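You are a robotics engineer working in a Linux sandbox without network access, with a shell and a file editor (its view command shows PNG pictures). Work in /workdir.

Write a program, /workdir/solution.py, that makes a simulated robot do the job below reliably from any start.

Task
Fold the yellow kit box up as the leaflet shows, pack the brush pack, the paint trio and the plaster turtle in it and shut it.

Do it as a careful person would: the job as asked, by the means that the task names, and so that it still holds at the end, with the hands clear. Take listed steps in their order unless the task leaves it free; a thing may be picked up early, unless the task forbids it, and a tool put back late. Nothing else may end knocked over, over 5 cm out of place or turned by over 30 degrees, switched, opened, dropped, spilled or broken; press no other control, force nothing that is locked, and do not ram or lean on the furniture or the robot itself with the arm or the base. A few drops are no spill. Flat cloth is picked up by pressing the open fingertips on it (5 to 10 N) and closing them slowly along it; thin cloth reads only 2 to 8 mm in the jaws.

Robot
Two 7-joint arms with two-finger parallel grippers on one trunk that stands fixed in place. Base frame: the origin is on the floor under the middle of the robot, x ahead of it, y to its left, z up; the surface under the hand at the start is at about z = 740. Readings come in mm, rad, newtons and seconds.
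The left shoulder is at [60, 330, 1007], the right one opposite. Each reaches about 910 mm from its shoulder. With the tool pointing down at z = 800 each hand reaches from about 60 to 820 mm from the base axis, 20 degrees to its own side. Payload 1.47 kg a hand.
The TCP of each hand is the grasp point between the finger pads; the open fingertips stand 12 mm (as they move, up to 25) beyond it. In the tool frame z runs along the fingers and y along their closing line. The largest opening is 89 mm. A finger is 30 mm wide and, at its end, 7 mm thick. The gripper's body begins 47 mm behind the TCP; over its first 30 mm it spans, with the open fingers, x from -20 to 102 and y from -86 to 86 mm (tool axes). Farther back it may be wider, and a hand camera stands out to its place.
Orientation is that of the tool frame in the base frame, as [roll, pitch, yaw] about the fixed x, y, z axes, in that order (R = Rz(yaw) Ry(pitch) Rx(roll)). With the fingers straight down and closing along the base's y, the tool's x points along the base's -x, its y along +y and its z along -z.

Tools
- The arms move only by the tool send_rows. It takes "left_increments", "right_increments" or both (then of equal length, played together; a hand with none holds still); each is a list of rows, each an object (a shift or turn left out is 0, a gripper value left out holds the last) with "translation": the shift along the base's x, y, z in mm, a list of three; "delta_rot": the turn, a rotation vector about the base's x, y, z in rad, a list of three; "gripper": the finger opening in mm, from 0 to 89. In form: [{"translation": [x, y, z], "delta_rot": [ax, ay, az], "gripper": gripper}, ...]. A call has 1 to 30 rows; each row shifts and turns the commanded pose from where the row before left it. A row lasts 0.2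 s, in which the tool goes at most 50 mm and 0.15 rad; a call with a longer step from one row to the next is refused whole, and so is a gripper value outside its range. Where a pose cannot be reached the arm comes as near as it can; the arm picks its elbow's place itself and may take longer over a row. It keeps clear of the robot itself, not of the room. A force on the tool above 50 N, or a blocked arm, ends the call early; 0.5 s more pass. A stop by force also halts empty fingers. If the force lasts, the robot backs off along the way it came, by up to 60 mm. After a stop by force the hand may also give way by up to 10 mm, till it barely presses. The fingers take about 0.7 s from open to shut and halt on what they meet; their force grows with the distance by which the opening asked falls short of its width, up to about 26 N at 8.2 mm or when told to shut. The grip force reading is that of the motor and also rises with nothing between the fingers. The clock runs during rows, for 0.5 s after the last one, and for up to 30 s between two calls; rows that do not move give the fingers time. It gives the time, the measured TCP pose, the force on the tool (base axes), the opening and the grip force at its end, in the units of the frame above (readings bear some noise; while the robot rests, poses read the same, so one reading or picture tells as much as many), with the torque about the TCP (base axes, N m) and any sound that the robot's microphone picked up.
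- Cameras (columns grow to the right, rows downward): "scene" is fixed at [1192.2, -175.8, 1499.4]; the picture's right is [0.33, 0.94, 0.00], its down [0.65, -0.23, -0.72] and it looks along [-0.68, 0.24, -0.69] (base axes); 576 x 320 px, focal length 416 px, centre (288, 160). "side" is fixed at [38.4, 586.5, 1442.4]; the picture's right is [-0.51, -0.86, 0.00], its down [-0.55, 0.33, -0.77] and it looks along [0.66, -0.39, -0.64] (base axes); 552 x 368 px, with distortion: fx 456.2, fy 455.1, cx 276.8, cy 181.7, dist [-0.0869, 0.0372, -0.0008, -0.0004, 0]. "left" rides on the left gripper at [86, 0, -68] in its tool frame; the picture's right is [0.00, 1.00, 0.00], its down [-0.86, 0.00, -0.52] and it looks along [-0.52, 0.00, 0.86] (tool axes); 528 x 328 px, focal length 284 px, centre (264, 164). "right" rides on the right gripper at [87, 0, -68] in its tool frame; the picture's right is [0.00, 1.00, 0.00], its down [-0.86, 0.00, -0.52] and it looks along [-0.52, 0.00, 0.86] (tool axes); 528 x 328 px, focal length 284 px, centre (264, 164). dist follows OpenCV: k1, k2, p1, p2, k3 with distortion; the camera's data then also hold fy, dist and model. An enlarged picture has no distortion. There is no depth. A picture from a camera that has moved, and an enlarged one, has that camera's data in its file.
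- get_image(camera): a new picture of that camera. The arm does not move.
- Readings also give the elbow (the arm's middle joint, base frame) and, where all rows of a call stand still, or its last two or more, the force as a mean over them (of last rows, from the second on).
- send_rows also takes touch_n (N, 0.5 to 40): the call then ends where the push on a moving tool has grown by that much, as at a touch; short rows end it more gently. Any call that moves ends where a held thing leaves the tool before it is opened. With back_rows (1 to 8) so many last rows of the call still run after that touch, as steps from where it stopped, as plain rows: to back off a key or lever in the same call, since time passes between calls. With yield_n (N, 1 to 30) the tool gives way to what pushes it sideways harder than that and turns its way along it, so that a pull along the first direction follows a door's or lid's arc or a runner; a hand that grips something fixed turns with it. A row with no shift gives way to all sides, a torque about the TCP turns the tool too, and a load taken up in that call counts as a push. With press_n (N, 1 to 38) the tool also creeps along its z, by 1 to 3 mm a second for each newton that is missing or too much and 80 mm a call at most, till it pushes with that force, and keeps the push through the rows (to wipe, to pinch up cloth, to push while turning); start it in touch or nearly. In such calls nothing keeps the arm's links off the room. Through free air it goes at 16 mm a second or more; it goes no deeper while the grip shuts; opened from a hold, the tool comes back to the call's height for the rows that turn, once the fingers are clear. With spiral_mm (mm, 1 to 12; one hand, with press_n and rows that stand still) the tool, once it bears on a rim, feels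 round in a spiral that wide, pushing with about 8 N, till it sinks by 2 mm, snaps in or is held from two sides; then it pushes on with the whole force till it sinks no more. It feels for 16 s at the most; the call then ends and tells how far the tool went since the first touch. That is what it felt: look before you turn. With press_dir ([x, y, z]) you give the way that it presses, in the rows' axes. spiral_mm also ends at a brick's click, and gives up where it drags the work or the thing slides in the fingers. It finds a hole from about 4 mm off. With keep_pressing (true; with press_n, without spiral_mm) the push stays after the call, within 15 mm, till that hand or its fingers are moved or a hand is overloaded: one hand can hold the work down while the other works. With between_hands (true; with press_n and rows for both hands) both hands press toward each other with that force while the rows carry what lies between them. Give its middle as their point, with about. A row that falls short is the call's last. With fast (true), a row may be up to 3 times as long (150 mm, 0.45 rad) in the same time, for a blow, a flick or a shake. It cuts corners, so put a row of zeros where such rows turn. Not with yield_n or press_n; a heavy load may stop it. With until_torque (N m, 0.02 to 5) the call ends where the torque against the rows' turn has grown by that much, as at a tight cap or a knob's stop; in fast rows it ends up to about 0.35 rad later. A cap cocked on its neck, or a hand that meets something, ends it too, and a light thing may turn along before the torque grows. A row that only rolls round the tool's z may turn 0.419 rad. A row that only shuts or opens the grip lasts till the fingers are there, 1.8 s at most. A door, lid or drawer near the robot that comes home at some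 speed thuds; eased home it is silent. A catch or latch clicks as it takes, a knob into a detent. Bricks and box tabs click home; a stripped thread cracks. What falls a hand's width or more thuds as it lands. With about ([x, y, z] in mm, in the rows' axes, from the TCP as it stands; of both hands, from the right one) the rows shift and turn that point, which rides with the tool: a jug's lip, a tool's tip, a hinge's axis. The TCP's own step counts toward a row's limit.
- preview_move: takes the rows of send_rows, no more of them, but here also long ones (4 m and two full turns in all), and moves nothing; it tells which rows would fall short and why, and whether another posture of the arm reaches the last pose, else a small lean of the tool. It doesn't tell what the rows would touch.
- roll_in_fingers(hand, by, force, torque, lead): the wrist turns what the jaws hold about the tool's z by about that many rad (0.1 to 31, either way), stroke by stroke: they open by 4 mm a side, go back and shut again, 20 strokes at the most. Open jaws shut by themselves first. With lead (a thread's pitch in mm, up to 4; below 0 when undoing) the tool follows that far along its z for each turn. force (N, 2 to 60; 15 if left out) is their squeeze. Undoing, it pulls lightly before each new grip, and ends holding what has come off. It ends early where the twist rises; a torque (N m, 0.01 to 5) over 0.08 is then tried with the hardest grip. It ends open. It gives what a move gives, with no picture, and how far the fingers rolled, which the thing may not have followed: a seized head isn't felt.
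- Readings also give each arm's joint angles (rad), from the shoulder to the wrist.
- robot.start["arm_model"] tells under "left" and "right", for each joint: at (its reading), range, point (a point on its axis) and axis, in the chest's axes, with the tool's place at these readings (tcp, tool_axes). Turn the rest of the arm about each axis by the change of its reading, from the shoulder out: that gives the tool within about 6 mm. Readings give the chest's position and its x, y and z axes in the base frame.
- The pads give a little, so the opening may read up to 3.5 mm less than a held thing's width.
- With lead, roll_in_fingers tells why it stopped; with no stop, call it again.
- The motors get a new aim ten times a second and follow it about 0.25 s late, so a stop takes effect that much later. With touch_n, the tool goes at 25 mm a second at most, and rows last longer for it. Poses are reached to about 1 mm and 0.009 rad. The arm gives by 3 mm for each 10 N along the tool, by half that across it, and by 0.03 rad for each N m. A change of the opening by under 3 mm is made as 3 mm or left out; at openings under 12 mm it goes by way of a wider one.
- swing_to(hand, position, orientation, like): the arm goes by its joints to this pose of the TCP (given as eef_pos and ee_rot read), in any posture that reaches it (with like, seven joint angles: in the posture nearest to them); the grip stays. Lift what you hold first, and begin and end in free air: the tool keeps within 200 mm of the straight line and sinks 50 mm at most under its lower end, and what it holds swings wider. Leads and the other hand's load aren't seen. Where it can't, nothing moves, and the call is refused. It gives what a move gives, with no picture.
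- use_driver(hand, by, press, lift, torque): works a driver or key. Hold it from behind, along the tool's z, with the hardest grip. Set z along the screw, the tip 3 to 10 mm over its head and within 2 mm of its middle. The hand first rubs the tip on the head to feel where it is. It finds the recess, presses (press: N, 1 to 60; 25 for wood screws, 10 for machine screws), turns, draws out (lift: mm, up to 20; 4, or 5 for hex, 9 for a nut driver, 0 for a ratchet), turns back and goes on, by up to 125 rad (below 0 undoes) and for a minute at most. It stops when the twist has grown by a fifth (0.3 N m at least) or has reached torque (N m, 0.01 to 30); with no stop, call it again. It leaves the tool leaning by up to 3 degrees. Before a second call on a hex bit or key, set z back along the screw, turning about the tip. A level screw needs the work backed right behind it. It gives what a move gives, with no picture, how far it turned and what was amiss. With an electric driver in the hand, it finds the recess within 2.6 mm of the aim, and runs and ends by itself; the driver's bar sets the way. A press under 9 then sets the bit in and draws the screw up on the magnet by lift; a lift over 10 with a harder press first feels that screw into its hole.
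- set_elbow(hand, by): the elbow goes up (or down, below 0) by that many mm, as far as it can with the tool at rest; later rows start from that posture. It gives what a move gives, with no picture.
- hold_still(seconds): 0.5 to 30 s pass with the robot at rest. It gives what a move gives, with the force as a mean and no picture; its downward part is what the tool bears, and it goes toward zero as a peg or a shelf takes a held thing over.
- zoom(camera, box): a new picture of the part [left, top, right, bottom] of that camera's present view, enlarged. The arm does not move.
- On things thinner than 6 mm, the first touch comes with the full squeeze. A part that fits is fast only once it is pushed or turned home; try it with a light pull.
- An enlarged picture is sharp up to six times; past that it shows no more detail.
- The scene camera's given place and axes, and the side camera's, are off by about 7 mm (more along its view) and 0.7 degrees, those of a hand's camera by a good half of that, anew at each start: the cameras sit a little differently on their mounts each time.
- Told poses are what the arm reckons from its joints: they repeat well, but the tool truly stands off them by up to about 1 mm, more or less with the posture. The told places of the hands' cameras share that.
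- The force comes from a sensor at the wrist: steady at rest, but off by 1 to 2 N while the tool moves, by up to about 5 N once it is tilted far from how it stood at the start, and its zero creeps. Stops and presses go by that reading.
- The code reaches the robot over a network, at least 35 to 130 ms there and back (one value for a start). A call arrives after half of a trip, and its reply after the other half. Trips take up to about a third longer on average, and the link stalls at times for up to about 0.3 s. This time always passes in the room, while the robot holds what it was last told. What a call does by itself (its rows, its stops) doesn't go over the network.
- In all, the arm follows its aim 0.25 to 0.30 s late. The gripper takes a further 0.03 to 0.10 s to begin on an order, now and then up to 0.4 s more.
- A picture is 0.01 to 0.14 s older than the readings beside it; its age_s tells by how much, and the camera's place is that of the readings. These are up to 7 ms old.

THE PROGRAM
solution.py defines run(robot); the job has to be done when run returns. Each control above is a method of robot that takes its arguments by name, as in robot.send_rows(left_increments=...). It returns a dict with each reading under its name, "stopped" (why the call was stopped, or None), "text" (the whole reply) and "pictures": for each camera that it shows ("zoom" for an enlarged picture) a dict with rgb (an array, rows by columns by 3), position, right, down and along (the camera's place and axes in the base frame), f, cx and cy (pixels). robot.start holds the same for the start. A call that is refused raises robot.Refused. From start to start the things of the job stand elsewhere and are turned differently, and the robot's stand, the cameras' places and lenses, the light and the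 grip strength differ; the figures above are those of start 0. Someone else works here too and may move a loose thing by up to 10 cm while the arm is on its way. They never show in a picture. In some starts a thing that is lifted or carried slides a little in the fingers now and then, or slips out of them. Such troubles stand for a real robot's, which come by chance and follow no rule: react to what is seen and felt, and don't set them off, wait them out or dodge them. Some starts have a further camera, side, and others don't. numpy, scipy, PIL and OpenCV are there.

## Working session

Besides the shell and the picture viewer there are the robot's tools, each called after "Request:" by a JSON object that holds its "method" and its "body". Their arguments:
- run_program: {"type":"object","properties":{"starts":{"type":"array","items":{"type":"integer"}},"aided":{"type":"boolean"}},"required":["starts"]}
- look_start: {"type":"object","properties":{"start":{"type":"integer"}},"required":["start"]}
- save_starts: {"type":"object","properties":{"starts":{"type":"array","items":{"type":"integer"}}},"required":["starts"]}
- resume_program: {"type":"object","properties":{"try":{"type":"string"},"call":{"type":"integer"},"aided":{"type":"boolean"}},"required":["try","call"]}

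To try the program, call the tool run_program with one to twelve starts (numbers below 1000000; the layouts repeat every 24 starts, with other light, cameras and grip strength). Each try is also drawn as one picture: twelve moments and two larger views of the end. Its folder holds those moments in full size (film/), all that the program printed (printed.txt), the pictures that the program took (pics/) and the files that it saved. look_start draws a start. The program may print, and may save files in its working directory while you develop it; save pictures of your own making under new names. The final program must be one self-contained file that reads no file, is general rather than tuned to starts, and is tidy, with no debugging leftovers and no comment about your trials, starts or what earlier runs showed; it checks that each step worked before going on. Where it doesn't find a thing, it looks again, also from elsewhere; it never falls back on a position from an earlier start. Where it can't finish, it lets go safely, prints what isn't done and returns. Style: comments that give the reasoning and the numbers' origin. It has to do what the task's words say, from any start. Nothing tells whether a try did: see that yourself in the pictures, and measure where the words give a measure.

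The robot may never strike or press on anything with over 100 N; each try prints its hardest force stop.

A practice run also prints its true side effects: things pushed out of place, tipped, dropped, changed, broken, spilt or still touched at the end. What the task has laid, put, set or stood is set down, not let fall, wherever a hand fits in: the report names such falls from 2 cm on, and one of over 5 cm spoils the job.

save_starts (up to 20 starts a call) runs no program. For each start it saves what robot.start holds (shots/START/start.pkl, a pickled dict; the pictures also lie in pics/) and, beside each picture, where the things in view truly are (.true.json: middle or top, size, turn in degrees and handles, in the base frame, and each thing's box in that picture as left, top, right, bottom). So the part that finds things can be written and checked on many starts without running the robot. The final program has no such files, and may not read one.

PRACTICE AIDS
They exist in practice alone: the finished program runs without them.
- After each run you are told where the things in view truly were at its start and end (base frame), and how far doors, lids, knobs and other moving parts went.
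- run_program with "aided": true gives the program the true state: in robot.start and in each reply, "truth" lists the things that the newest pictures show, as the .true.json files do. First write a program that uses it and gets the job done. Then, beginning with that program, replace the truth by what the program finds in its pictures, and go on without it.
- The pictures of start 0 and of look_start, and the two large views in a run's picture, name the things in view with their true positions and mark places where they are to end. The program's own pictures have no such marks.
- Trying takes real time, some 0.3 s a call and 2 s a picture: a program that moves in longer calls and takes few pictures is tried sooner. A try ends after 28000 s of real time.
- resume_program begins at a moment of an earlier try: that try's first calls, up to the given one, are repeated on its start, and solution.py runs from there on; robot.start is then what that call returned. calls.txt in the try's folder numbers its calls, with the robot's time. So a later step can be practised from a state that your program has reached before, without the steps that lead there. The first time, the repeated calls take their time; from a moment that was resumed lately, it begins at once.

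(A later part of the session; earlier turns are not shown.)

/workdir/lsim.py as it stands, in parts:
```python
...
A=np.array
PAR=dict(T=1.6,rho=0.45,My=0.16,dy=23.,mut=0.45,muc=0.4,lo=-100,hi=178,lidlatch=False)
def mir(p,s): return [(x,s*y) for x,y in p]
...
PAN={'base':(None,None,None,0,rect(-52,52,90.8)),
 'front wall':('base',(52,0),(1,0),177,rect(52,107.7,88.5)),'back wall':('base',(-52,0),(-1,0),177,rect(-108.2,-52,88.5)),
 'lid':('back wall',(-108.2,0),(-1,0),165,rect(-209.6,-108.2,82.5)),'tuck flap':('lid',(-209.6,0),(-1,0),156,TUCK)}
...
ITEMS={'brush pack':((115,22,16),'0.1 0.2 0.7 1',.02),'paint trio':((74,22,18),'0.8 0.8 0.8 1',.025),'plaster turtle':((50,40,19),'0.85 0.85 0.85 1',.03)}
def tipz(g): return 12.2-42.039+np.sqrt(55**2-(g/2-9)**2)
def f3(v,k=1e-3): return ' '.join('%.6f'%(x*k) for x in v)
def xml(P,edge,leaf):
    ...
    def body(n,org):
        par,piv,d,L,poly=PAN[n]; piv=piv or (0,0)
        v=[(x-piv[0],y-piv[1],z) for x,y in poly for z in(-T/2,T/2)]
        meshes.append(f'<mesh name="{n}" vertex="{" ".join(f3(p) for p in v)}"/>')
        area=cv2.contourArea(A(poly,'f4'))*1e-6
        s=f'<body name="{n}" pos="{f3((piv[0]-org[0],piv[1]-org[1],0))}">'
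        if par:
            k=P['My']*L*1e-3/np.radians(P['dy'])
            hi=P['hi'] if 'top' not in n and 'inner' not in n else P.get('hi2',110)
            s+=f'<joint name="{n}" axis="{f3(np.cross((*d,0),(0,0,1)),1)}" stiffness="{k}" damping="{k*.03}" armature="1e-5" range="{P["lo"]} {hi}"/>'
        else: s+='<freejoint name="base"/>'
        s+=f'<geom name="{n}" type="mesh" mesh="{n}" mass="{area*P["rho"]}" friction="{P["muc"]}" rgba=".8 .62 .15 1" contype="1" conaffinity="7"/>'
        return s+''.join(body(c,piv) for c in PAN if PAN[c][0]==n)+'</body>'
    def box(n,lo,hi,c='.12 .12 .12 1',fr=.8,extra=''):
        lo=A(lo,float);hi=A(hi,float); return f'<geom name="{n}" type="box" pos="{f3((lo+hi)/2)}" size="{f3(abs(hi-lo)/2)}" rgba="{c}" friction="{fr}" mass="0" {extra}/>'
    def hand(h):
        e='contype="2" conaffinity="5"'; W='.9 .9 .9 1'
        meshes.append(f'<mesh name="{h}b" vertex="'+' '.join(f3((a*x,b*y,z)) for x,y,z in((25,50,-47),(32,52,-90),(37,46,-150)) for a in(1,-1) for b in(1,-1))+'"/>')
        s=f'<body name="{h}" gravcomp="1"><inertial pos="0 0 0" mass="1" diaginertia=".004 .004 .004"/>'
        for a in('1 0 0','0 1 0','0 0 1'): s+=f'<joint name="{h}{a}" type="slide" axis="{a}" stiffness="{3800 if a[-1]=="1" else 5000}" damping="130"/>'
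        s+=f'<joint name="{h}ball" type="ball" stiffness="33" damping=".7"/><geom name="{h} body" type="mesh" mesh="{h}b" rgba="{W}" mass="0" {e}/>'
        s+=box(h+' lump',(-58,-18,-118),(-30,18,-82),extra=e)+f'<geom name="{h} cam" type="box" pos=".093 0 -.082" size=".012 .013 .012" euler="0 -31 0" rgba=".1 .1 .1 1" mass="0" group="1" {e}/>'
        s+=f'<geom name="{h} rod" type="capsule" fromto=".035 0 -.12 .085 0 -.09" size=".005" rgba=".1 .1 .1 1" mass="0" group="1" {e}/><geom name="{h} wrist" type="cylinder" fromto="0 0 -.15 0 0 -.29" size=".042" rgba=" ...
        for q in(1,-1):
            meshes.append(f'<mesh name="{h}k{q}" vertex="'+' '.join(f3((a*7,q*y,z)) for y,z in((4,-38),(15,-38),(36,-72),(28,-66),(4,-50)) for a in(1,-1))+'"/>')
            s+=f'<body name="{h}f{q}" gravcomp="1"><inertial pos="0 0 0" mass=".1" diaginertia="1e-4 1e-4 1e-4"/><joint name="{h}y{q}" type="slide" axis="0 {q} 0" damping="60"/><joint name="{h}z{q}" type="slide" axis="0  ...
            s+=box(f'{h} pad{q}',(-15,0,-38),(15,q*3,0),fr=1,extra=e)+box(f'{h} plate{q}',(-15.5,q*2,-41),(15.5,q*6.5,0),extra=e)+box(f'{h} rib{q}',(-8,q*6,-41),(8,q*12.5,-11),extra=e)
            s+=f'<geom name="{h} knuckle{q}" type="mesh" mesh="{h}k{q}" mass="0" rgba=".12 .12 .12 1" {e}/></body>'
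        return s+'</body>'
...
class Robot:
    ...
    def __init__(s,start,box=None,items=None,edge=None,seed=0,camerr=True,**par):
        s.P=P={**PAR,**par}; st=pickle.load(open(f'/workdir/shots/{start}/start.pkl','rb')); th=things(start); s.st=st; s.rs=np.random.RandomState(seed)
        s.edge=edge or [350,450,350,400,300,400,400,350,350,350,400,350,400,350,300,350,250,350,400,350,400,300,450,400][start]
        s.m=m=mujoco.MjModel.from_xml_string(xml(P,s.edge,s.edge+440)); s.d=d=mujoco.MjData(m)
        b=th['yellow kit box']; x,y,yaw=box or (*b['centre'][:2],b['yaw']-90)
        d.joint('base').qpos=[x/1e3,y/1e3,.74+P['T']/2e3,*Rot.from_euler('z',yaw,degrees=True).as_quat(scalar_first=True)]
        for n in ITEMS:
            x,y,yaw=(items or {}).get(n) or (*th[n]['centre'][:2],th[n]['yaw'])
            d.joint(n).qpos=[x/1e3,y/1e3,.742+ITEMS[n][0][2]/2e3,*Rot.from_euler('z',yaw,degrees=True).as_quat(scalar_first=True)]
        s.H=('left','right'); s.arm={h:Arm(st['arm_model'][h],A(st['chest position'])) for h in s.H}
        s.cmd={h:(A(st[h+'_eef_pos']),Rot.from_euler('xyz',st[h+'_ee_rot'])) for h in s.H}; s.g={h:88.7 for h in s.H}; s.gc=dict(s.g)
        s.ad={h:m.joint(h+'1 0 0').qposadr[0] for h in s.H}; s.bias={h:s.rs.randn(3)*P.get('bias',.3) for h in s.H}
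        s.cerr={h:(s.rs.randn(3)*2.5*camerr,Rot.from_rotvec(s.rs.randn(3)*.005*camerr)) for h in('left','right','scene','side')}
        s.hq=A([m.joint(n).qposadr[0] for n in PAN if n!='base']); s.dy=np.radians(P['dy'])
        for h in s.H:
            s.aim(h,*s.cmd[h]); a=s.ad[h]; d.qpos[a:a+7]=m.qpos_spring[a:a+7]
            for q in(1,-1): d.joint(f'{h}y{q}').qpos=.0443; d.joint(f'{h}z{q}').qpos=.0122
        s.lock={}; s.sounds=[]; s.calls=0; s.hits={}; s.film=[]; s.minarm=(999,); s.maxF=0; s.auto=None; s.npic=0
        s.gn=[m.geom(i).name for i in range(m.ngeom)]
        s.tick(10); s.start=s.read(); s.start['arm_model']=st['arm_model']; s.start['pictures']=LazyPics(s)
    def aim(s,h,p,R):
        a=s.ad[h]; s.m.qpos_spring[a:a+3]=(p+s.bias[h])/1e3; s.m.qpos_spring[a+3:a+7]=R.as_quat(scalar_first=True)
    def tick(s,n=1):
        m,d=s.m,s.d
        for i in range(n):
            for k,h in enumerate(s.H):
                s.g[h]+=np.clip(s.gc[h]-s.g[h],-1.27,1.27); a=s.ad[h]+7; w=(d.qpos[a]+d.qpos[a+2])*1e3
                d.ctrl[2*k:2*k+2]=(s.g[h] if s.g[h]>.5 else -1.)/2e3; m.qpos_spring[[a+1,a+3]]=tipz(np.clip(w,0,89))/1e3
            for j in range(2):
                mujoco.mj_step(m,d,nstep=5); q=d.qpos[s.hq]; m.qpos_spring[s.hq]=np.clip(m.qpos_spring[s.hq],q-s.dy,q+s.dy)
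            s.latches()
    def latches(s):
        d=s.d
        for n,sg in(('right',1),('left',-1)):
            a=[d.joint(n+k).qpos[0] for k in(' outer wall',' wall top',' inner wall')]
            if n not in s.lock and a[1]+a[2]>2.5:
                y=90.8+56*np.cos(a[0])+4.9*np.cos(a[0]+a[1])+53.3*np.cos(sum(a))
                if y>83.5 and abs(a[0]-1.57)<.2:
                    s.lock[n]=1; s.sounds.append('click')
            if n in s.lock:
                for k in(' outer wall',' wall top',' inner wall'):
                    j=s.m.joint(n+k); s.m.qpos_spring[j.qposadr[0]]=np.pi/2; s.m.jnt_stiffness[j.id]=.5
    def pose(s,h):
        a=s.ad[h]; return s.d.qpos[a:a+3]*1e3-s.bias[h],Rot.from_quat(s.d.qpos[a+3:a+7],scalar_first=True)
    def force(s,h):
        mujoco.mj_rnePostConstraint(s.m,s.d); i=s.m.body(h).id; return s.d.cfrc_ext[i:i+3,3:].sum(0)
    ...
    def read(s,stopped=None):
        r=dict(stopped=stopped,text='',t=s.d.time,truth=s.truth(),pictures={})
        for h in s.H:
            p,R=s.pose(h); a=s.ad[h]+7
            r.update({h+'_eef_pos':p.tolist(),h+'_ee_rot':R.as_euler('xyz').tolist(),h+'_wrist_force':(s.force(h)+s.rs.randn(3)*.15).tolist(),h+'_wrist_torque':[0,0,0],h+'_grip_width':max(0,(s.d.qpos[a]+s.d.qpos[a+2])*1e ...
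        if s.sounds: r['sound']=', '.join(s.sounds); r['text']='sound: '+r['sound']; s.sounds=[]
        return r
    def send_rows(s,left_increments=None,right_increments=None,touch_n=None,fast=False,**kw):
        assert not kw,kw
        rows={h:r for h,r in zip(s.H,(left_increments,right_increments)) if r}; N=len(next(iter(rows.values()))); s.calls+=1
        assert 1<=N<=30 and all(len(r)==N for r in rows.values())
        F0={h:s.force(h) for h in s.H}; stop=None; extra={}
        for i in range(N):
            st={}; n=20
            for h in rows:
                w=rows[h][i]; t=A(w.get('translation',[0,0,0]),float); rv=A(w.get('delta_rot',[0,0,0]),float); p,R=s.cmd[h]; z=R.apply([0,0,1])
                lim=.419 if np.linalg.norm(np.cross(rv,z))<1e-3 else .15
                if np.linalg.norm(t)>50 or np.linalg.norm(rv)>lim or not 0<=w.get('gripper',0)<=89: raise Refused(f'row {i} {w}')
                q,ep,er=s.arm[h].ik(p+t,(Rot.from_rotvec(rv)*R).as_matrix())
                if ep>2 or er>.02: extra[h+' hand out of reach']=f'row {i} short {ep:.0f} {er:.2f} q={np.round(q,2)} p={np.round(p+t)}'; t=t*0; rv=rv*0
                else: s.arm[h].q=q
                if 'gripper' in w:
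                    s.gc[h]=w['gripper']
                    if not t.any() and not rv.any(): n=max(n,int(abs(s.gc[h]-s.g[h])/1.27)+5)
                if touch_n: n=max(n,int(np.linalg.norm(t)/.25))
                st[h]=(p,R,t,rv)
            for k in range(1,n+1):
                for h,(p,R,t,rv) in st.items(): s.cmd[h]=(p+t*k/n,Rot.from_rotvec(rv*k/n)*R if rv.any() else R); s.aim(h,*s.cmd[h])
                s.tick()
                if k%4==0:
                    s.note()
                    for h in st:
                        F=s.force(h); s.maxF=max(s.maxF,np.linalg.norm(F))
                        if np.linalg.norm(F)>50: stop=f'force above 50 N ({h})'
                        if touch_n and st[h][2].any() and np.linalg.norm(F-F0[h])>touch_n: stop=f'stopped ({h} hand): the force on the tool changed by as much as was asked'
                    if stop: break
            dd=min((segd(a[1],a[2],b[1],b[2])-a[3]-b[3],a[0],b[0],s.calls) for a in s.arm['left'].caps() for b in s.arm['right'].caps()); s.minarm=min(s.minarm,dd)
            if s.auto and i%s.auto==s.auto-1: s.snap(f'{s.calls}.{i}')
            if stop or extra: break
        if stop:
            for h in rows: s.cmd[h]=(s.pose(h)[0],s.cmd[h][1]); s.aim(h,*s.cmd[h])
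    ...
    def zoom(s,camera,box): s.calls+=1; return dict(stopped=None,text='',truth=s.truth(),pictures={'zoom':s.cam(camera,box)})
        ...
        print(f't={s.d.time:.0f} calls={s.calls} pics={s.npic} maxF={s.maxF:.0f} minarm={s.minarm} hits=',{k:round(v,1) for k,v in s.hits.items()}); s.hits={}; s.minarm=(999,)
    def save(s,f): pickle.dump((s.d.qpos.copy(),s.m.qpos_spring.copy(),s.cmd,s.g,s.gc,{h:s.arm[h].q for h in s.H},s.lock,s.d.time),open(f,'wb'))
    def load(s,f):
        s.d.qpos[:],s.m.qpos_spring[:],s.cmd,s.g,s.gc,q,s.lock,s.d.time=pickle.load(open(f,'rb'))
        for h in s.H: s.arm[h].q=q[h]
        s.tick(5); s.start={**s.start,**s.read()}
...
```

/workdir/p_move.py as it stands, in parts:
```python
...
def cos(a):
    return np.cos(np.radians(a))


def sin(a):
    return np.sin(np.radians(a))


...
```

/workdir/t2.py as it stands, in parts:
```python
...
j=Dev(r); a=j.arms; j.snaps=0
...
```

```bash
cd /workdir; cat p_fold.py; cat dev.py; cat e7.py; cat mk.sh
```

```text
UP = np.eye(8)[2]
SHOULDER = {s: np.array([60., s * 330]) for s in NAME}
TILT = 18
MIDDLE = np.array([-42., 0.])
SPOTS = [((0, 125), (0, -125)), ((78, 110), (-162, -103)), ((78, -110), (-162, 103)), ((82, 0), (-232, 0))]


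class Job:
    def __init__(self, robot):
        self.robot, self.arms = robot, Arms(robot)
        self.box = None
        self.work_x = 510
        self.test = True

    def note(self, *a):
        pass

    def rest(self, side, z=230):
        return ROOM.way(side, 430, 380, z, 0, (0, 20), 0)

    def hold(self, s, X=0, Y=130, lean=48, via=60, force=16):
        """Pin the blank to the table with the shut fingers, till `unhold`."""
        a, b = self.arms, self.box
        way = b.way(s, X, Y, CARD + 6.5 * sin(lean), 0, (0, lean))
        a.move(s, b.way(s, X, Y + 30, via, 0, (0, lean)), way + 9 * UP)
        # The arm gives way outward as it presses; aiming back toward the shoulder keeps the push upright.
        out = way[:2] - SHOULDER[s]
        push = np.r_[-.36 * out / np.linalg.norm(out), -1]
        a.move(s, way, way + np.r_[force / 4 * push, np.zeros(5)], step=9)
        a.now = self.robot.send_rows(**{NAME[s] + '_increments': [{}] * 4}, press_n=force, keep_pressing=True,
                                     press_dir=(push / np.linalg.norm(push)).tolist())
        self.note('hold', a.read(s, 'wrist_force'), a.measured(s)[:3] - way[:3])

    def unhold(self, s):
        a = self.arms
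        a.now = self.robot.send_rows(**{NAME[s] + '_increments': [{'translation': [0, 0, 12]}] * 2})
        a.resync(s)

    def stroke(self, goal):
        """Slide and turn the flat blank toward `goal`, with a fingertip of each hand on it."""
        a, b = self.arms, self.box
        want = wrap(goal.yaw - b.yaw)
        best = None
        for pair in SPOTS + [p[::-1] for p in SPOTS]:
            d = b.out(pair[0]) - b.out(pair[1])
            axis = wrap(np.degrees(np.arctan2(d[1], d[0])) - 90)
            turn = np.clip(axis + want, -55, 55) - axis
            score = abs(want - turn) + .05 * max(abs(axis), abs(axis + turn))
            if abs(axis) <= 55 and (best is None or score < best[0]):
                best = score, pair, turn
        _, pair, turn = best
        m0, m1 = b.out(MIDDLE), goal.out(MIDDLE)
        if abs(want - turn) > 1:
            m1 = m1 - [45, 0]
        frames = [Frame(*(m0 + t * (m1 - m0) - turn2(MIDDLE, b.yaw + t * turn)), b.yaw + t * turn) for t in np.linspace(0, 1, 9)]
        ways = {}
        for s, spot in zip((LEFT, RIGHT), pair):
            line = np.array([f.out(spot) for f in frames])
            far = np.linalg.norm(line - [60, s * 330], axis=1).max()
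            lean = np.array([-np.clip((far - 600) / 7, 0, 25), s * 15])
            low = CARD + 13 * sin(-lean[0]) + 6.5 * sin(15)
            ways[s] = [np.array([*p, TABLE + low - 4.5, 0, *lean, 0, 0]) for p in line]
        up = np.array([0, 0, 1, 0, 0, 0, 0, 0])
        a.both({s: [w[0] + 110 * up, w[0] + 14 * up] for s, w in ways.items()})
        a.both({s: w[:1] for s, w in ways.items()}, step=9)
        self.note('press', a.read(LEFT, 'wrist_force'), a.read(RIGHT, 'wrist_force'), pair, turn)
        a.both({s: w[1:] for s, w in ways.items()}, step=11)
        a.both({s: [w[-1] + 12 * up, w[-1] + 110 * up] for s, w in ways.items()})
        self.box = frames[-1]
        self.note('stroke', self.box.xy, self.box.yaw)

    def lift_edge(self, s, way, L, depth):
        """Stand a flat flap of length L up to 78 degrees, with a pad behind it `depth` mm below its edge.

        way(r, z, lean, tilt) places the middle of the pad's lower edge, r from the crease and z over the table.
        """
        a = self.arms

        def corner(r, z, lean=4, tilt=TILT):
            return way(r, z + 14.7 * sin(tilt), lean, tilt)
        origin = corner(0, 0)[:3]
        outward = corner(1, 0)[:3] - origin
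        away = origin[:2] - SHOULDER[s]
        rise = 2.2 * outward[:2] @ away / np.linalg.norm(away)
        a.move(s, corner(L + 6, 90), corner(L + 6, 10))
        a.resync(s)
        a.move(s, corner(L + 6, -1.5), step=8)
        low = a.measured(s)[2] - origin[2]
        self.note('down', low, a.read(s, 'wrist_force'))
        a.move(s, corner(L + 1, low - 2), corner(L - 5.5, low - 2 - rise), step=4)
        off = np.clip((a.measured(s)[:3] - origin) @ outward - L, -2.5, 2.5)
        self.note('at edge', off, a.read(s, 'wrist_force'))
        arc = [(t, L - 6.5 + t / 26) for t in (0, 4, 10, 18, 27, 37, 48, 58)]
        a.move(s, *[corner(off + r * cos(t), r * sin(t) + low - rise - 1.5 * (t == 0)) for t, r in arc])
        self.note('lifting', a.read(s, 'wrist_force'))
        arc = [corner(L * cos(50) + 8, L * sin(58) + 4), corner(L + 8, 30), corner(L + 6, low + 1), corner(off + L - 4, low + 1)]
        for t in (12, 20, 30, 40, 50, 60, 70, 78):
            h = 7 + (depth - 7) * np.clip((t - 30) / 48, 0, 1)
            lean, squeeze = min(4 + t / 4, 12), max(4 - t / 12, 1.5)
            arc.append(corner(off + (L - squeeze) * cos(t) - h * sin(lean) + sin(t), 1 + L * sin(t) - h * cos(lean),
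                              lean, TILT * np.clip((70 - t) / 40, 0, 1)))
        a.move(s, *arc)
        self.note('lifted', a.read(s, 'wrist_force'))

    def wait(self, seconds):
        self.arms.now = self.robot.hold_still(seconds=seconds)

    def back_wall(self):
        a, b, s = self.arms, self.box, RIGHT
        self.hold(LEFT, -135, 30, 40, 100, 28)
        self.lift_edge(s, lambda r, z, lean, tilt: b.way(s, -209.6 - r, 0, z, 90, (-lean, tilt), 60, -1), 50.3, 25)

        def carry(wall, lid, tuck, g=0, at=25):
            # Angles above the table, seen from the robot's side; the fingertips are 25 mm from the tuck's crease.
            X = -52 - 56.2 * cos(wall) - 101.4 * cos(lid) - at * cos(tuck) - sin(tuck)
            Z = 1 + 56.2 * sin(wall) + 101.4 * sin(lid) + at * sin(tuck) - cos(tuck)
            return b.way(s, X, 0, Z, 90, (tuck - 90, 0), g, -1)
        a.move(s, *[carry(0, 0, 78, g) for g in (45, 30, 15, 0, 0, 0)])
        self.note('pinched', a.read(s, 'wrist_force'), a.read(s, 'grip_width'))
        self.unhold(LEFT)
        a.move(LEFT, b.way(LEFT, -110, 170, 50, 0, (0, 45)))
        self.box = b = Frame(self.work_x, 0, 0)
        a.both({s: [carry(8, 8, 78)], LEFT: [b.way(LEFT, 25, 170, 50, 0, (0, 45))]}, step=25)
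        self.hold(LEFT, 25, via=30)
        self.note('pulled', a.read(s, 'wrist_force'))
        a.move(s, *[carry(t, t, 78 + t / 7) for t in range(16, 81, 8)])
        self.note('taut', a.read(s, 'wrist_force'))
        a.move(s, *[carry(t, t, 78 + t / 7) for t in range(72, 7, -8)])
        self.note('back down', a.read(s, 'wrist_force'))
        a.move(s, carry(25, 2, 78), carry(38, 2, 78), carry(50, 5, 78))
        self.note('kinked', a.read(s, 'wrist_force'))
        a.move(s, *[carry(t, t - 45, 73 + t / 6) for t in range(58, 147, 8)])
        self.note('back over', a.read(s, 'wrist_force'))
        self.wait(5)
        a.move(s, *[carry(t, 60 + (t - 82) * .64, 90) for t in range(138, 81, -8)])
        self.note('back return', a.read(s, 'wrist_force'))
        a.move(s, carry(82, 60, 90, 60) * [1, 1, 1, 1, 1, 1, 1, 0])
        a.move(s, a.raised(s, 45), b.way(s, 80, 120, 220, 90))

    def front_wall(self):
        a, b, s = self.arms, self.box, RIGHT

        def way(r, z, lean=10, tilt=0, g=50):
            return b.way(s, 52 + r, 9, z, 90, (lean, tilt), g, 1)
        self.unhold(LEFT)
        self.hold(LEFT, -15, 35, 48, 70, 28)
        self.lift_edge(s, way, 55, 12)
        self.unhold(LEFT)
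        a.move(LEFT, b.way(LEFT, -15, 100, 70, 0, (0, 48)))
        self.hold(LEFT, -25, via=50)
        a.move(s, *[way(44 * cos(t) + sin(t), 1 + 44 * sin(t) - cos(t), 4 + (146 - t) / 10, g=76) for t in range(86, 147, 10)])
        self.note('front over', a.read(s, 'wrist_force'))
        self.wait(5)
        a.move(s, way(-20, 42, g=76), way(18, 44), way(20, 110))

    def ears(self, s):
        a, b = self.arms, self.box

        def way(X, Y, Z=28):
            return b.way(s, X, Y, Z, 0, (0, 57))
        for end in (-1, 1):
            a.move(s, way(end * 40, 175, 50), way(end * 88, 160, 30), way(end * 88, 120))
            a.move(s, *[way(end * X, Y) for X, Y in ((58, 119), (38, 116), (18, 107), (8, 94), (6, 78), (11, 62), (18, 52))], step=15)
            self.note('ear', end, a.read(s, 'wrist_force'))
            self.wait(3)
            a.move(s, way(end * 6, 70), way(0, 100, 40), way(0, 135, 50))
            self.note('   let go')
        self.note('ears')

    def side_wall(self, s):
        a, b = self.arms, self.box

        def way(Y, Z, lean=4, g=50, tilt=0, pad=-1):
            return b.way(s, 0, Y, Z, 0, (tilt, lean), g, pad)
        self.lift_edge(s, lambda r, z, lean, tilt: way(151.7 + r, z, lean, tilt=tilt), 53.6, 20)

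        def carry(t, g=0):
            d = 78 + t * 12 / 90
            mid = (t + d) / 2
            return way(90.8 + 56 * cos(t) + 4.9 * cos(mid) + 33.6 * cos(d) + 1, 1 + 56 * sin(t) + 4.9 * sin(mid) + 32 * sin(d), 90 - d, g)
        a.move(s, *[carry(0, g) for g in (38, 26, 14, 0, 0, 0)])
        self.note('pinched', a.read(s, 'wrist_force'), a.read(s, 'grip_width'))
        a.move(s, *[carry(t) for t in range(9, 91, 9)])
        self.note('outer up', a.read(s, 'wrist_force'))


np.set_printoptions(precision=1, suppress=True, linewidth=200)
SH={'left front ear':'LFe','right front ear':'RFe','left back ear':'LBe','right back ear':'RBe','front wall':'F','back wall':'B','left outer wall':'LO','left wall top':'LT','left inner wall':'LI','right outer wall':'RO','right wall top':'RT','right inner wall':'RI','lid':'Lid','left lid wing':'LW','right lid wing':'RW','tuck flap':'Tk'}
class Dev(Job):
    def truth(s,r=None):
        t=(r or s.arms.now).get('truth') or []
        if isinstance(t,dict): t=t['things']
        return {x['name'].replace('yellow kit box ',''):x for x in t}
    def ang(s,r=None):
        t=s.truth(r); b=t.get('yellow kit box')
        return ' '.join(f"{SH[k]}={t[k]['now']:.0f}" for k in SH if k in t and abs(t[k]['now'])>=1.5)+(f" box={b['centre'][0]:.0f},{b['centre'][1]:.0f},{b['centre'][2]-741:.0f},{wrap(b['yaw']-90):.0f},{b['tilt']}" if b else '')
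    def note(s,*a):
        n=s.arms.now; snd=[f'{k}:{v}' for k,v in n.items() if 'sound' in k or 'hear' in k or 'micro' in k]
        print(f"{n['t']:.0f}",*a,'|',s.ang(),*snd)
        if hasattr(type(s.robot),'snap') and getattr(s,'snaps',1): s.robot.snap(str(a[0]))
    def locate(s):
        b=s.truth().get('yellow kit box') or s.truth(s.robot.get_image(camera='scene'))['yellow kit box']
        s.box=Frame(*b['centre'][:2],wrap(b['yaw']-90))
    def shot(s,P=None,w=420,cam='scene'):
        if hasattr(type(s.robot),'snap'): return
        if not hasattr(s,'cams'): s.cams={}
        if cam not in s.cams: s.cams[cam]=s.robot.start['pictures'].get(cam) or s.robot.get_image(camera=cam)['pictures'][cam]
        c=s.cams[cam]; P=np.array([*s.box.out([-30,0]),790]) if P is None else P
        d=P-c['position']; z=d@c['along']; x=c['cx']+c['f']*(d@c['right'])/z; y=c['cy']+c['f']*(d@c['down'])/z
        a=w/2*c['f']/z; H,W=c['rgb'].shape[:2]; b=a*H/W; x=np.clip(x,a,W-a); y=np.clip(y,b,H-b)
        r=s.robot.zoom(camera=cam,box=[int(x-a),int(y-b),int(x+a),int(y+b)]); print('   shot',s.ang(r))
def run(robot):
    import traceback
    j=Dev(robot)
    try: main(j,j.arms)
    except Exception as e: print('ERR',[f'{f.name}:{f.lineno}' for f in traceback.extract_tb(e.__traceback__)][1:],repr(e))
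def main(j,a):
    n0=j.note
    def note(*x):
        n0(*x)
        if x[0] in('back over','back done','front over','front done','ear','ears','outer up','rolled'): j.shot()
        if x[0]=='lifted' and np.linalg.norm(x[1])<.9: raise Trouble('flat')
    j.note=note
    j.locate()
    a.move(RIGHT,j.rest(RIGHT))
    j.back_wall(); j.note('back done')
    j.locate()
    j.front_wall(); j.note('front done'); j.locate()
    j.ears(RIGHT); j.locate()
    j.hold(RIGHT); j.unhold(LEFT); j.locate()
    j.ears(LEFT); j.locate()
    j.side_wall(LEFT)
#!/bin/bash
cat "$@" > /workdir/solution.py; python3 -m py_compile /workdir/solution.py
```

View /workdir/start0/pics/000_scene.png

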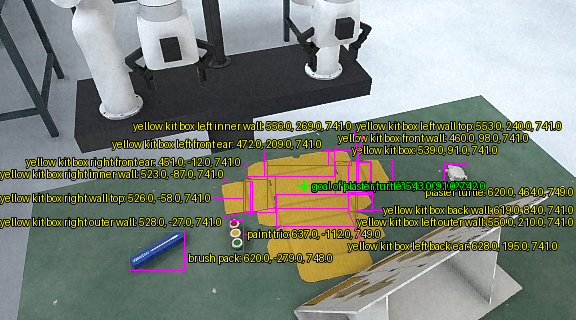

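```bash
cd /workdir; ls runs/003_start0/pics runs/004_start0/pics runs/005_start0/pics pics | head -80; cat runs/029_start17/printed.txt; python3 - <<'E'
import json
t=json.load(open('shots/0/pics/000_scene.true.json')) if True else 0
print(json.dumps(t)[:6000])
E
```

```text
pics:

runs/003_start0/pics:
000_left.json
000_left.png
000_right.json
000_right.png
000_scene.json
000_scene.png
000_side.json
000_side.png
001_zoom.json
001_zoom.png
004_left.json
004_left.png
005_zoom.json
005_zoom.png
006_zoom.json
006_zoom.png
007_zoom.json
007_zoom.png
010_left.json
010_left.png
011_zoom.json
011_zoom.png
012_zoom.json
012_zoom.png

runs/004_start0/pics:
000_left.json
000_left.png
000_right.json
000_right.png
000_scene.json
000_scene.png
000_side.json
000_side.png
001_zoom.json
001_zoom.png
002_zoom.json
002_zoom.png
003_zoom.json
003_zoom.png
004_zoom.json
004_zoom.png
005_zoom.json
005_zoom.png
008_left.json
008_left.png
009_zoom.json
009_zoom.png
010_zoom.json
010_zoom.png
012_zoom.json
012_zoom.png
013_zoom.json
013_zoom.png
014_zoom.json
014_zoom.png
015_zoom.json
015_zoom.png
016_zoom.json
016_zoom.png
017_zoom.json
017_zoom.png
018_zoom.json
018_zoom.png
020_zoom.json
020_zoom.png
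021_zoom.json
021_zoom.png
022_zoom.json
022_zoom.png
023_zoom.json
023_zoom.png
024_zoom.json
024_zoom.png
025_zoom.json
025_zoom.png
026_zoom.json
35 hold [-4.4  0.8 31. ] [-1.2 -0.3 -1.2] |  box=621,-2,0,2,0
40 down 0.6842771797435034 [-0.7 -0.9  3.7] |  box=622,-2,0,2,0
42 at edge -0.6613352071357639 [-7.   0.1  2.5] |  box=622,-2,0,2,0
44 lifting [-5.  -1.9  3.4] | Tk=55 box=622,-1,0,2,0
47 lifted [-2.1 -0.5  0.6] | Tk=77 box=622,-1,0,2,0
49 pinched [3.4 0.3 0.4] 2.0 | Tk=77 box=623,-1,0,2,0
56 hold [-2.2  0.1 17.5] [ 0.2 -0.  -0. ] | B=5 RT=2 Lid=4 Tk=68 box=510,1,0,0,0
56 pulled [0.6 0.3 0. ] | B=5 RT=2 Lid=4 Tk=68 box=510,1,0,0,0
60 taut [-0.6 -1.7 -0.1] | B=74 RT=2 Lid=7 Tk=8 box=510,1,0,0,0
62 back down [ 1.8  0.1 -0.1] | B=8 RT=2 Tk=71 box=509,1,0,0,0
63 kinked [-9.7 -5.   3.6] | B=18 RT=2 Tk=62 box=515,3,1,1,1
66 back over [-0.6  0.3  1.6] | B=80 RT=2 Lid=52 Tk=-34 box=515,3,0,1,0
   shot B=80 RT=2 Lid=52 Tk=-34 box=515,3,0,1,0
74 back return [ 1.   0.6 -2.1] | B=49 RT=2 Lid=25 Tk=16 box=514,3,1,1,0
77 back done | B=40 RT=2 Lid=26 box=514,3,0,0,0
   shot B=40 RT=2 Lid=26 box=514,3,0,0,0
82 hold [-4.2  0.5 32.6] [ 0.1 -0.4  0.1] | B=40 Lid=26 box=513,3,0,1,0
85 down 0.9222455324409111 [-0.7 -0.3  2.5] | B=40 Lid=26 box=513,3,0,1,0
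86 at edge -0.1531596387068248 [4.8 0.4 3. ] | B=40 Lid=26 box=513,3,0,1,0
89 lifting [4.6 0.2 2.6] | F=53 B=40 Lid=26 box=513,3,0,0,0
92 lifted [ 1.7 -0.2  0.3] | F=77 B=40 Lid=26 box=513,3,0,0,0
98 hold [-1.6 -0.4 17.8] [-0.3 -1.   0. ] | F=36 B=37 box=482,7,0,-7,0
100 front over [ 0.4 -0.4  0. ] | F=36 B=37 box=482,7,0,-7,0
   shot F=36 B=37 box=482,7,0,-7,0
107 front done | F=36 B=37 Lid=25 box=482,7,0,-7,0
   shot F=36 B=37 Lid=25 box=482,7,0,-7,0
115 ear -1 [-0.5 -0.2 -0.1] | LBe=-2 B=30 box=484,8,0,-7,0
   shot LBe=-2 B=30 box=484,8,0,-7,0
121    let go | LBe=-2 box=484,8,0,-7,0
127 ear 1 [-0.8 -0.1 -0.6] | LFe=-2 LBe=-2 F=30 box=484,8,0,-7,0
   shot LFe=-2 LBe=-2 F=30 box=484,8,0,-7,0
131    let go | LFe=-2 LBe=-2 box=484,8,0,-7,0
131 ears | LFe=-2 LBe=-2 box=484,8,0,-7,0
   shot LFe=-2 LBe=-2 box=484,8,0,-7,0
135 hold [-4.7 -0.5 19.8] [-0.3 -0.7  0.2] | LFe=-2 LBe=-2 box=484,8,0,-7,0
141 ear -1 [ 0.   0.4 -0.2] | LFe=-2 RBe=-2 B=30 LT=2 box=484,8,0,-7,0
   shot LFe=-2 RBe=-2 B=30 LT=2 box=484,8,0,-7,0
147    let go | LFe=-2 RBe=-2 LT=2 box=484,8,0,-7,0
153 ear 1 [ 0.1  0.2 -0.4] | LFe=-2 RFe=-2 RBe=-2 F=28 LT=2 box=484,8,0,-7,0
   shot LFe=-2 RFe=-2 RBe=-2 F=28 LT=2 box=484,8,0,-7,0
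158    let go | LFe=-2 RFe=-2 RBe=-2 LT=2 box=484,8,0,-7,0
158 ears | LFe=-2 RFe=-2 RBe=-2 LT=2 box=484,8,0,-7,0
   shot LFe=-2 RFe=-2 RBe=-2 LT=2 box=484,8,0,-7,0
162 down 0.962463027284798 [-1.9  0.5  6.3] | LFe=-2 RFe=-2 RBe=-2 LT=2 box=484,8,0,-7,0
163 at edge -0.23987733358936936 [0.7 6.  4.3] | LFe=-2 RFe=-2 RBe=-2 LT=2 box=484,8,0,-7,0
166 lifting [-0.3  4.7  4.7] | LFe=-2 RFe=-2 RBe=-2 LT=2 RT=10 RI=46 box=484,8,0,-6,0
169 lifted [0.2 1.1 0.1] | LFe=-2 RFe=-2 RBe=-2 LT=2 RO=7 RT=13 RI=54 box=484,8,0,-6,0
170 pinched [ 0.7 -4.6 -0.3] 2.0 | RFe=-2 RBe=-2 LT=2 RO=5 RT=11 RI=60 box=484,8,1,-6,1
173 outer up [ 1.2  1.1 -0.3] | RFe=-2 RBe=-2 LO=2 LT=2 RO=86 RT=-4 RI=7 box=484,8,3,-6,2
   shot RFe=-2 RBe=-2 LO=2 LT=2 RO=86 RT=-4 RI=7 box=484,8,3,-6,2
{"time_s": 0.0, "things": [{"name": "yellow kit box", "centre": [539.0, 91.0, 741.0], "size": [181.0, 104.0, 2.0], "yaw": -95.0, "tilt": 0, "foot_top_z": [740.0, 742.0], "box": [267, 165, 348, 208]}, {"name": "brush pack", "centre": [620.0, -279.0, 748.0], "size": [115.0, 22.0, 16.0], "yaw": 111.0, "tilt": 0, "foot_top_z": [740.0, 756.0], "box": [129, 231, 184, 270]}, {"name": "yellow kit box inside", "top": [543.0, 91.0, 742.0], "size": [142.0, 78.0], "yaw": -95.0}, {"name": "paint trio", "centre": [637.0, -112.0, 749.0], "size": [74.0, 22.0, 18.0], "yaw": 174.0, "tilt": 0, "foot_top_z": [740.0, 758.0], "box": [229, 220, 243, 251]}, {"name": "plaster turtle", "centre": [620.0, 464.0, 749.0], "size": [57.0, 48.0, 19.0], "yaw": 172.0, "tilt": 0, "foot_top_z": [740.0, 759.0], "box": [444, 164, 467, 181]}, {"name": "yellow kit box left front ear", "centre": [472.0, 209.0, 741.0], "handles": [[477.0, 226.0, 741.0]], "moves": "turns", "axis": [1.0, -0.09, 0.0], "pivot": [467.0, 187.0, 741.0], "now": -0.0, "shut_open": [90.0, 0.0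], "box": [328, 150, 351, 165]}, {"name": "yellow kit box front wall", "centre": [460.0, 98.0, 741.0], "moves": "turns", "axis": [0.09, 1.0, 0.0], "pivot": [488.0, 96.0, 741.0], "now": 0.0, "shut_open": [90.0, 0.0], "box": [264, 151, 334, 176]}, {"name": "yellow kit box left outer wall", "centre": [550.0, 210.0, 741.0], "moves": "turns", "axis": [1.0, -0.09, 0.0], "pivot": [548.0, 182.0, 741.0], "now": 0.0, "shut_open": [90.0, 0.0], "box": [335, 161, 370, 194]}, {"name": "yellow kit box left wall top", "centre": [553.0, 240.0, 741.0], "moves": "turns", "axis": [1.0, -0.09, 0.0], "pivot": [553.0, 237.0, 741.0], "now": -0.0, "shut_open": [90.0, 0.0], "box": [356, 162, 371, 190]}, {"name": "yellow kit box left inner wall", "centre": [556.0, 269.0, 741.0], "handles": [[558.0, 289.0, 741.0]], "moves": "turns", "axis": [1.0, -0.09, 0.0], "pivot": [553.0, 242.0, 741.0], "now": -0.0, "shut_open": [90.0, 0.0], "box": [358, 159, 392, 189]}, {"name": "yellow kit box right inner wall", "centre": [523.0, -87.0, 741.0], "handles": [[521.0, -107.0, 741.0]], "moves": "turns", "axis": [-1.0, 0.09, 0.0], "pivot": [525.0, -60.0, 741.0], "now": -0.0, "shut_open": [90.0, 0.0], "box": [221, 181, 250, 215]}, {"name": "yellow kit box right wall top", "centre": [526.0, -58.0, 741.0], "moves": "turns", "axis": [-1.0, 0.09, 0.0], "pivot": [526.0, -55.0, 741.0], "now": -0.0, "shut_open": [90.0, 0.0], "box": [243, 181, 252, 211]}, {"name": "yellow kit box right front ear", "centre": [451.0, -12.0, 741.0], "handles": [[453.0, -30.0, 741.0]], "moves": "turns", "axis": [-1.0, 0.09, 0.0], "pivot": [451.0, 10.0, 741.0], "now": -0.0, "shut_open": [90.0, 0.0], "box": [247, 161, 267, 179]}, {"name": "yellow kit box right outer wall", "centre": [528.0, -27.0, 741.0], "moves": "turns", "axis": [-1.0, 0.09, 0.0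], "pivot": [531.0, 1.0, 741.0], "now": 0.0, "shut_open": [90.0, 0.0], "box": [245, 176, 275, 212]}, {"name": "yellow kit box left back ear", "centre": [628.0, 195.0, 741.0], "handles": [[625.0, 212.0, 741.0]], "moves": "turns", "axis": [1.0, -0.09, 0.0], "pivot": [628.0, 172.0, 741.0], "now": 0.0, "shut_open": [90.0, 0.0], "box": [348, 192, 372, 211]}, {"name": "yellow kit box back wall", "centre": [619.0, 84.0, 741.0], "moves": "turns", "axis": [-0.09, -1.0, 0.0], "pivot": [591.0, 86.0, 741.0], "now": 0.0, "shut_open": [90.0, 0.0], "box": [276, 194, 355, 226]}]}
```

```bash
cd /workdir; python3 - <<'E'
import cv2,glob,numpy as np
fs=sorted(glob.glob('runs/003_start0/pics/*zoom.png'))
ims=[cv2.resize(cv2.imread(f),(528,328)) for f in fs]
print(fs)
cv2.imwrite('v/a.png',np.vstack([np.hstack(ims[:3]),np.hstack(ims[3:6])]))
E
```

```text
['runs/003_start0/pics/001_zoom.png', 'runs/003_start0/pics/005_zoom.png', 'runs/003_start0/pics/006_zoom.png', 'runs/003_start0/pics/007_zoom.png', 'runs/003_start0/pics/011_zoom.png', 'runs/003_start0/pics/012_zoom.png']
```

View /workdir/v/a.png

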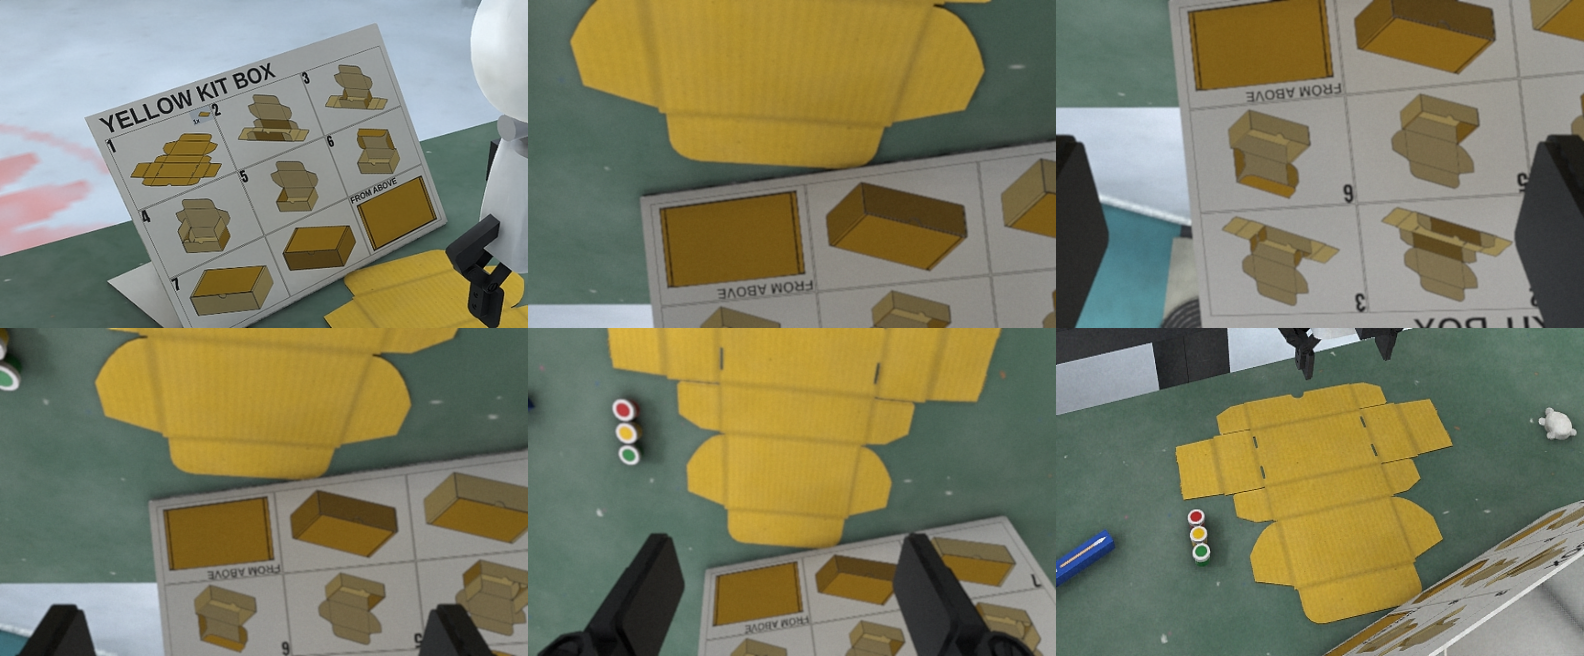

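```bash
cd /workdir; cp lsim.py lsim_old.py; python3 - <<'E'
s=open('lsim.py').read()
s=s.replace("PAR=dict(T=1.6,rho=0.45,My=0.16,dy=23.,","PAR=dict(T=1.7,rho=0.45,My=0.66,dy=12.,pad=.7,")
s=s.replace('damping="{k*.03}"','damping="{k*.012}"')
# compliance with coupling
s=s.replace("""for a in('1 0 0','0 1 0','0 0 1'): s+=f'<joint name="{h}{a}" type="slide" axis="{a}" stiffness="{3800 if a[-1]=="1" else 5000}" damping="130"/>'""",
"""for a,ax,k in zip(('1 0 0','0 1 0','0 0 1'),EIG[h],(1260,2200,4400)): s+=f'<joint name="{h}{a}" type="slide" axis="{f3(ax,1)}" stiffness="{k}" damping="{2*np.sqrt(k*1.2)}"/>'""")
s=s.replace("def tipz(g)","""def eig(s):
    o=A([450,-s*330,0.]); o/=np.linalg.norm(o); z=A([0,0,1.]); c,n=np.cos(.625),np.sin(.625); u=c*o+n*z; w=c*z-n*o; return A([u,np.cross(w,u),w])
EIG={'left':eig(1),'right':eig(-1)}
def tipz(g)""")
s=s.replace("s.m.qpos_spring[a:a+3]=(p+s.bias[h])/1e3","s.m.qpos_spring[a:a+3]=EIG[h]@(p+s.bias[h])/1e3")
s=s.replace("return s.d.qpos[a:a+3]*1e3-s.bias[h],","return s.d.qpos[a:a+3]@EIG[h]*1e3-s.bias[h],")
s=s.replace("fr=1,extra=e)","fr=P['pad'],extra=e)").replace("c='.12 .12 .12 1',fr=.8","c='.12 .12 .12 1',fr=.5")
s=s.replace("s.dy=np.radians(P['dy'])","s.hj=A([m.joint(n).id for n in PAN if n!='base']); s.amax=np.zeros(len(s.hq))+12; s.My=P['My']*A([PAN[n][3] for n in PAN if n!='base'])*1e-3")
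s=s.replace("q=d.qpos[s.hq]; m.qpos_spring[s.hq]=np.clip(m.qpos_spring[s.hq],q-s.dy,q+s.dy)",
"""q=np.degrees(d.qpos[s.hq]); a=s.amax=np.maximum(s.amax,abs(q)); e=.45*a+6.6; ei=.36*a+6.4; x=np.clip(q-np.degrees(m.qpos_spring[s.hq]),-e,e)
                x-=(x-np.clip(x,-ei,ei))*.005/2.; m.qpos_spring[s.hq]=np.radians(q-x); k=s.My*(1-.25*a/141)/np.radians(e); m.jnt_stiffness[s.hj]=k; m.dof_damping[m.jnt_dofadr[s.hj]]=k*.03""")
s=s.replace("""                    j=s.m.joint(n+k); s.m.qpos_spring[j.qposadr[0]]=np.pi/2; s.m.jnt_stiffness[j.id]=.5""","""                    j=s.m.joint(n+k); s.m.jnt_range[j.id]=[1.56,1.58]""")
s=s.replace("touch_n=None,fast=False,**kw):","touch_n=None,fast=False,press_n=None,keep_pressing=False,press_dir=None,**kw):")
s=s.replace("                s.tick()\n                if k%4==0:","""                s.tick()
                if press_n:
                    for h,(p,R,t,rv) in st.items():
                        u=A(press_dir) if press_dir else R.apply([0,0,1]); p+=u*np.clip(press_n+s.force(h)@u,-10,10)*.03
                if k%4==0:""")
s=s.replace("p,R=s.cmd[h]; z=R.apply([0,0,1])","p,R=s.cmd[h]; p=p.copy(); z=R.apply([0,0,1])")
s=s.replace("s.lock,s.d.time),open(f,'wb'))","s.lock,s.d.time,s.amax),open(f,'wb'))").replace("q,s.lock,s.d.time=pickle","q,s.lock,s.d.time,s.amax=pickle")
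open('lsim.py','w').write(s)
E
cat t1.py t2.py
```

```text
from lr import *
globals().update(load('p_move.py','p_fold.py','dev.py','e7.py'))
r=lsim.Robot(7,box=(610,0,5),items=PARK); r.eye=np.array([200,-500,250])
run(r); r.report(); r.film=r.film[-15:]; r.sheet(cols=5)
from lr import *
globals().update(load('p_move.py','p_fold.py','dev.py'))
r=lsim.Robot(0,box=(588,0,0),items=PARK); r.eye=np.array([-20,100,400]); r.at=np.array([0,-90,30]); r.f=800
j=Dev(r); a=j.arms; j.snaps=0
try:
    a.both({s:[j.rest(s)] for s in NAME}); j.locate()
    j.back_wall(); j.locate(); j.front_wall()
    a.both({LEFT:[a.raised(LEFT,20),a.raised(LEFT,80)],RIGHT:[j.rest(RIGHT,150)]}); j.locate()
    j.hold(LEFT,0,125,45,60); b=j.box; s=RIGHT
    def way(X, Y, Z=25): return b.way(s, X, Y, Z, 0, (0, 57))
    end=-1
    a.move(s, way(end * 40, 175, 50), way(end * 84, 160, 30), way(end * 84, 120)); j.snaps=1; j.note('x')
    for X,Y in ((70,120),(55, 119), (36, 116), (18, 107), (8, 94), (8, 79.5)):
        a.move(s,way(end*X,Y),step=15); j.note(X,Y,a.read(s,'wrist_force'),[(r.gn[g[0]],r.gn[g[1]]) for g in r.d.contact.geom if 'ear' in r.gn[g[0]]+r.gn[g[1]] and 'table' not in r.gn[g[0]]])
finally: r.sheet(cols=4)
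```

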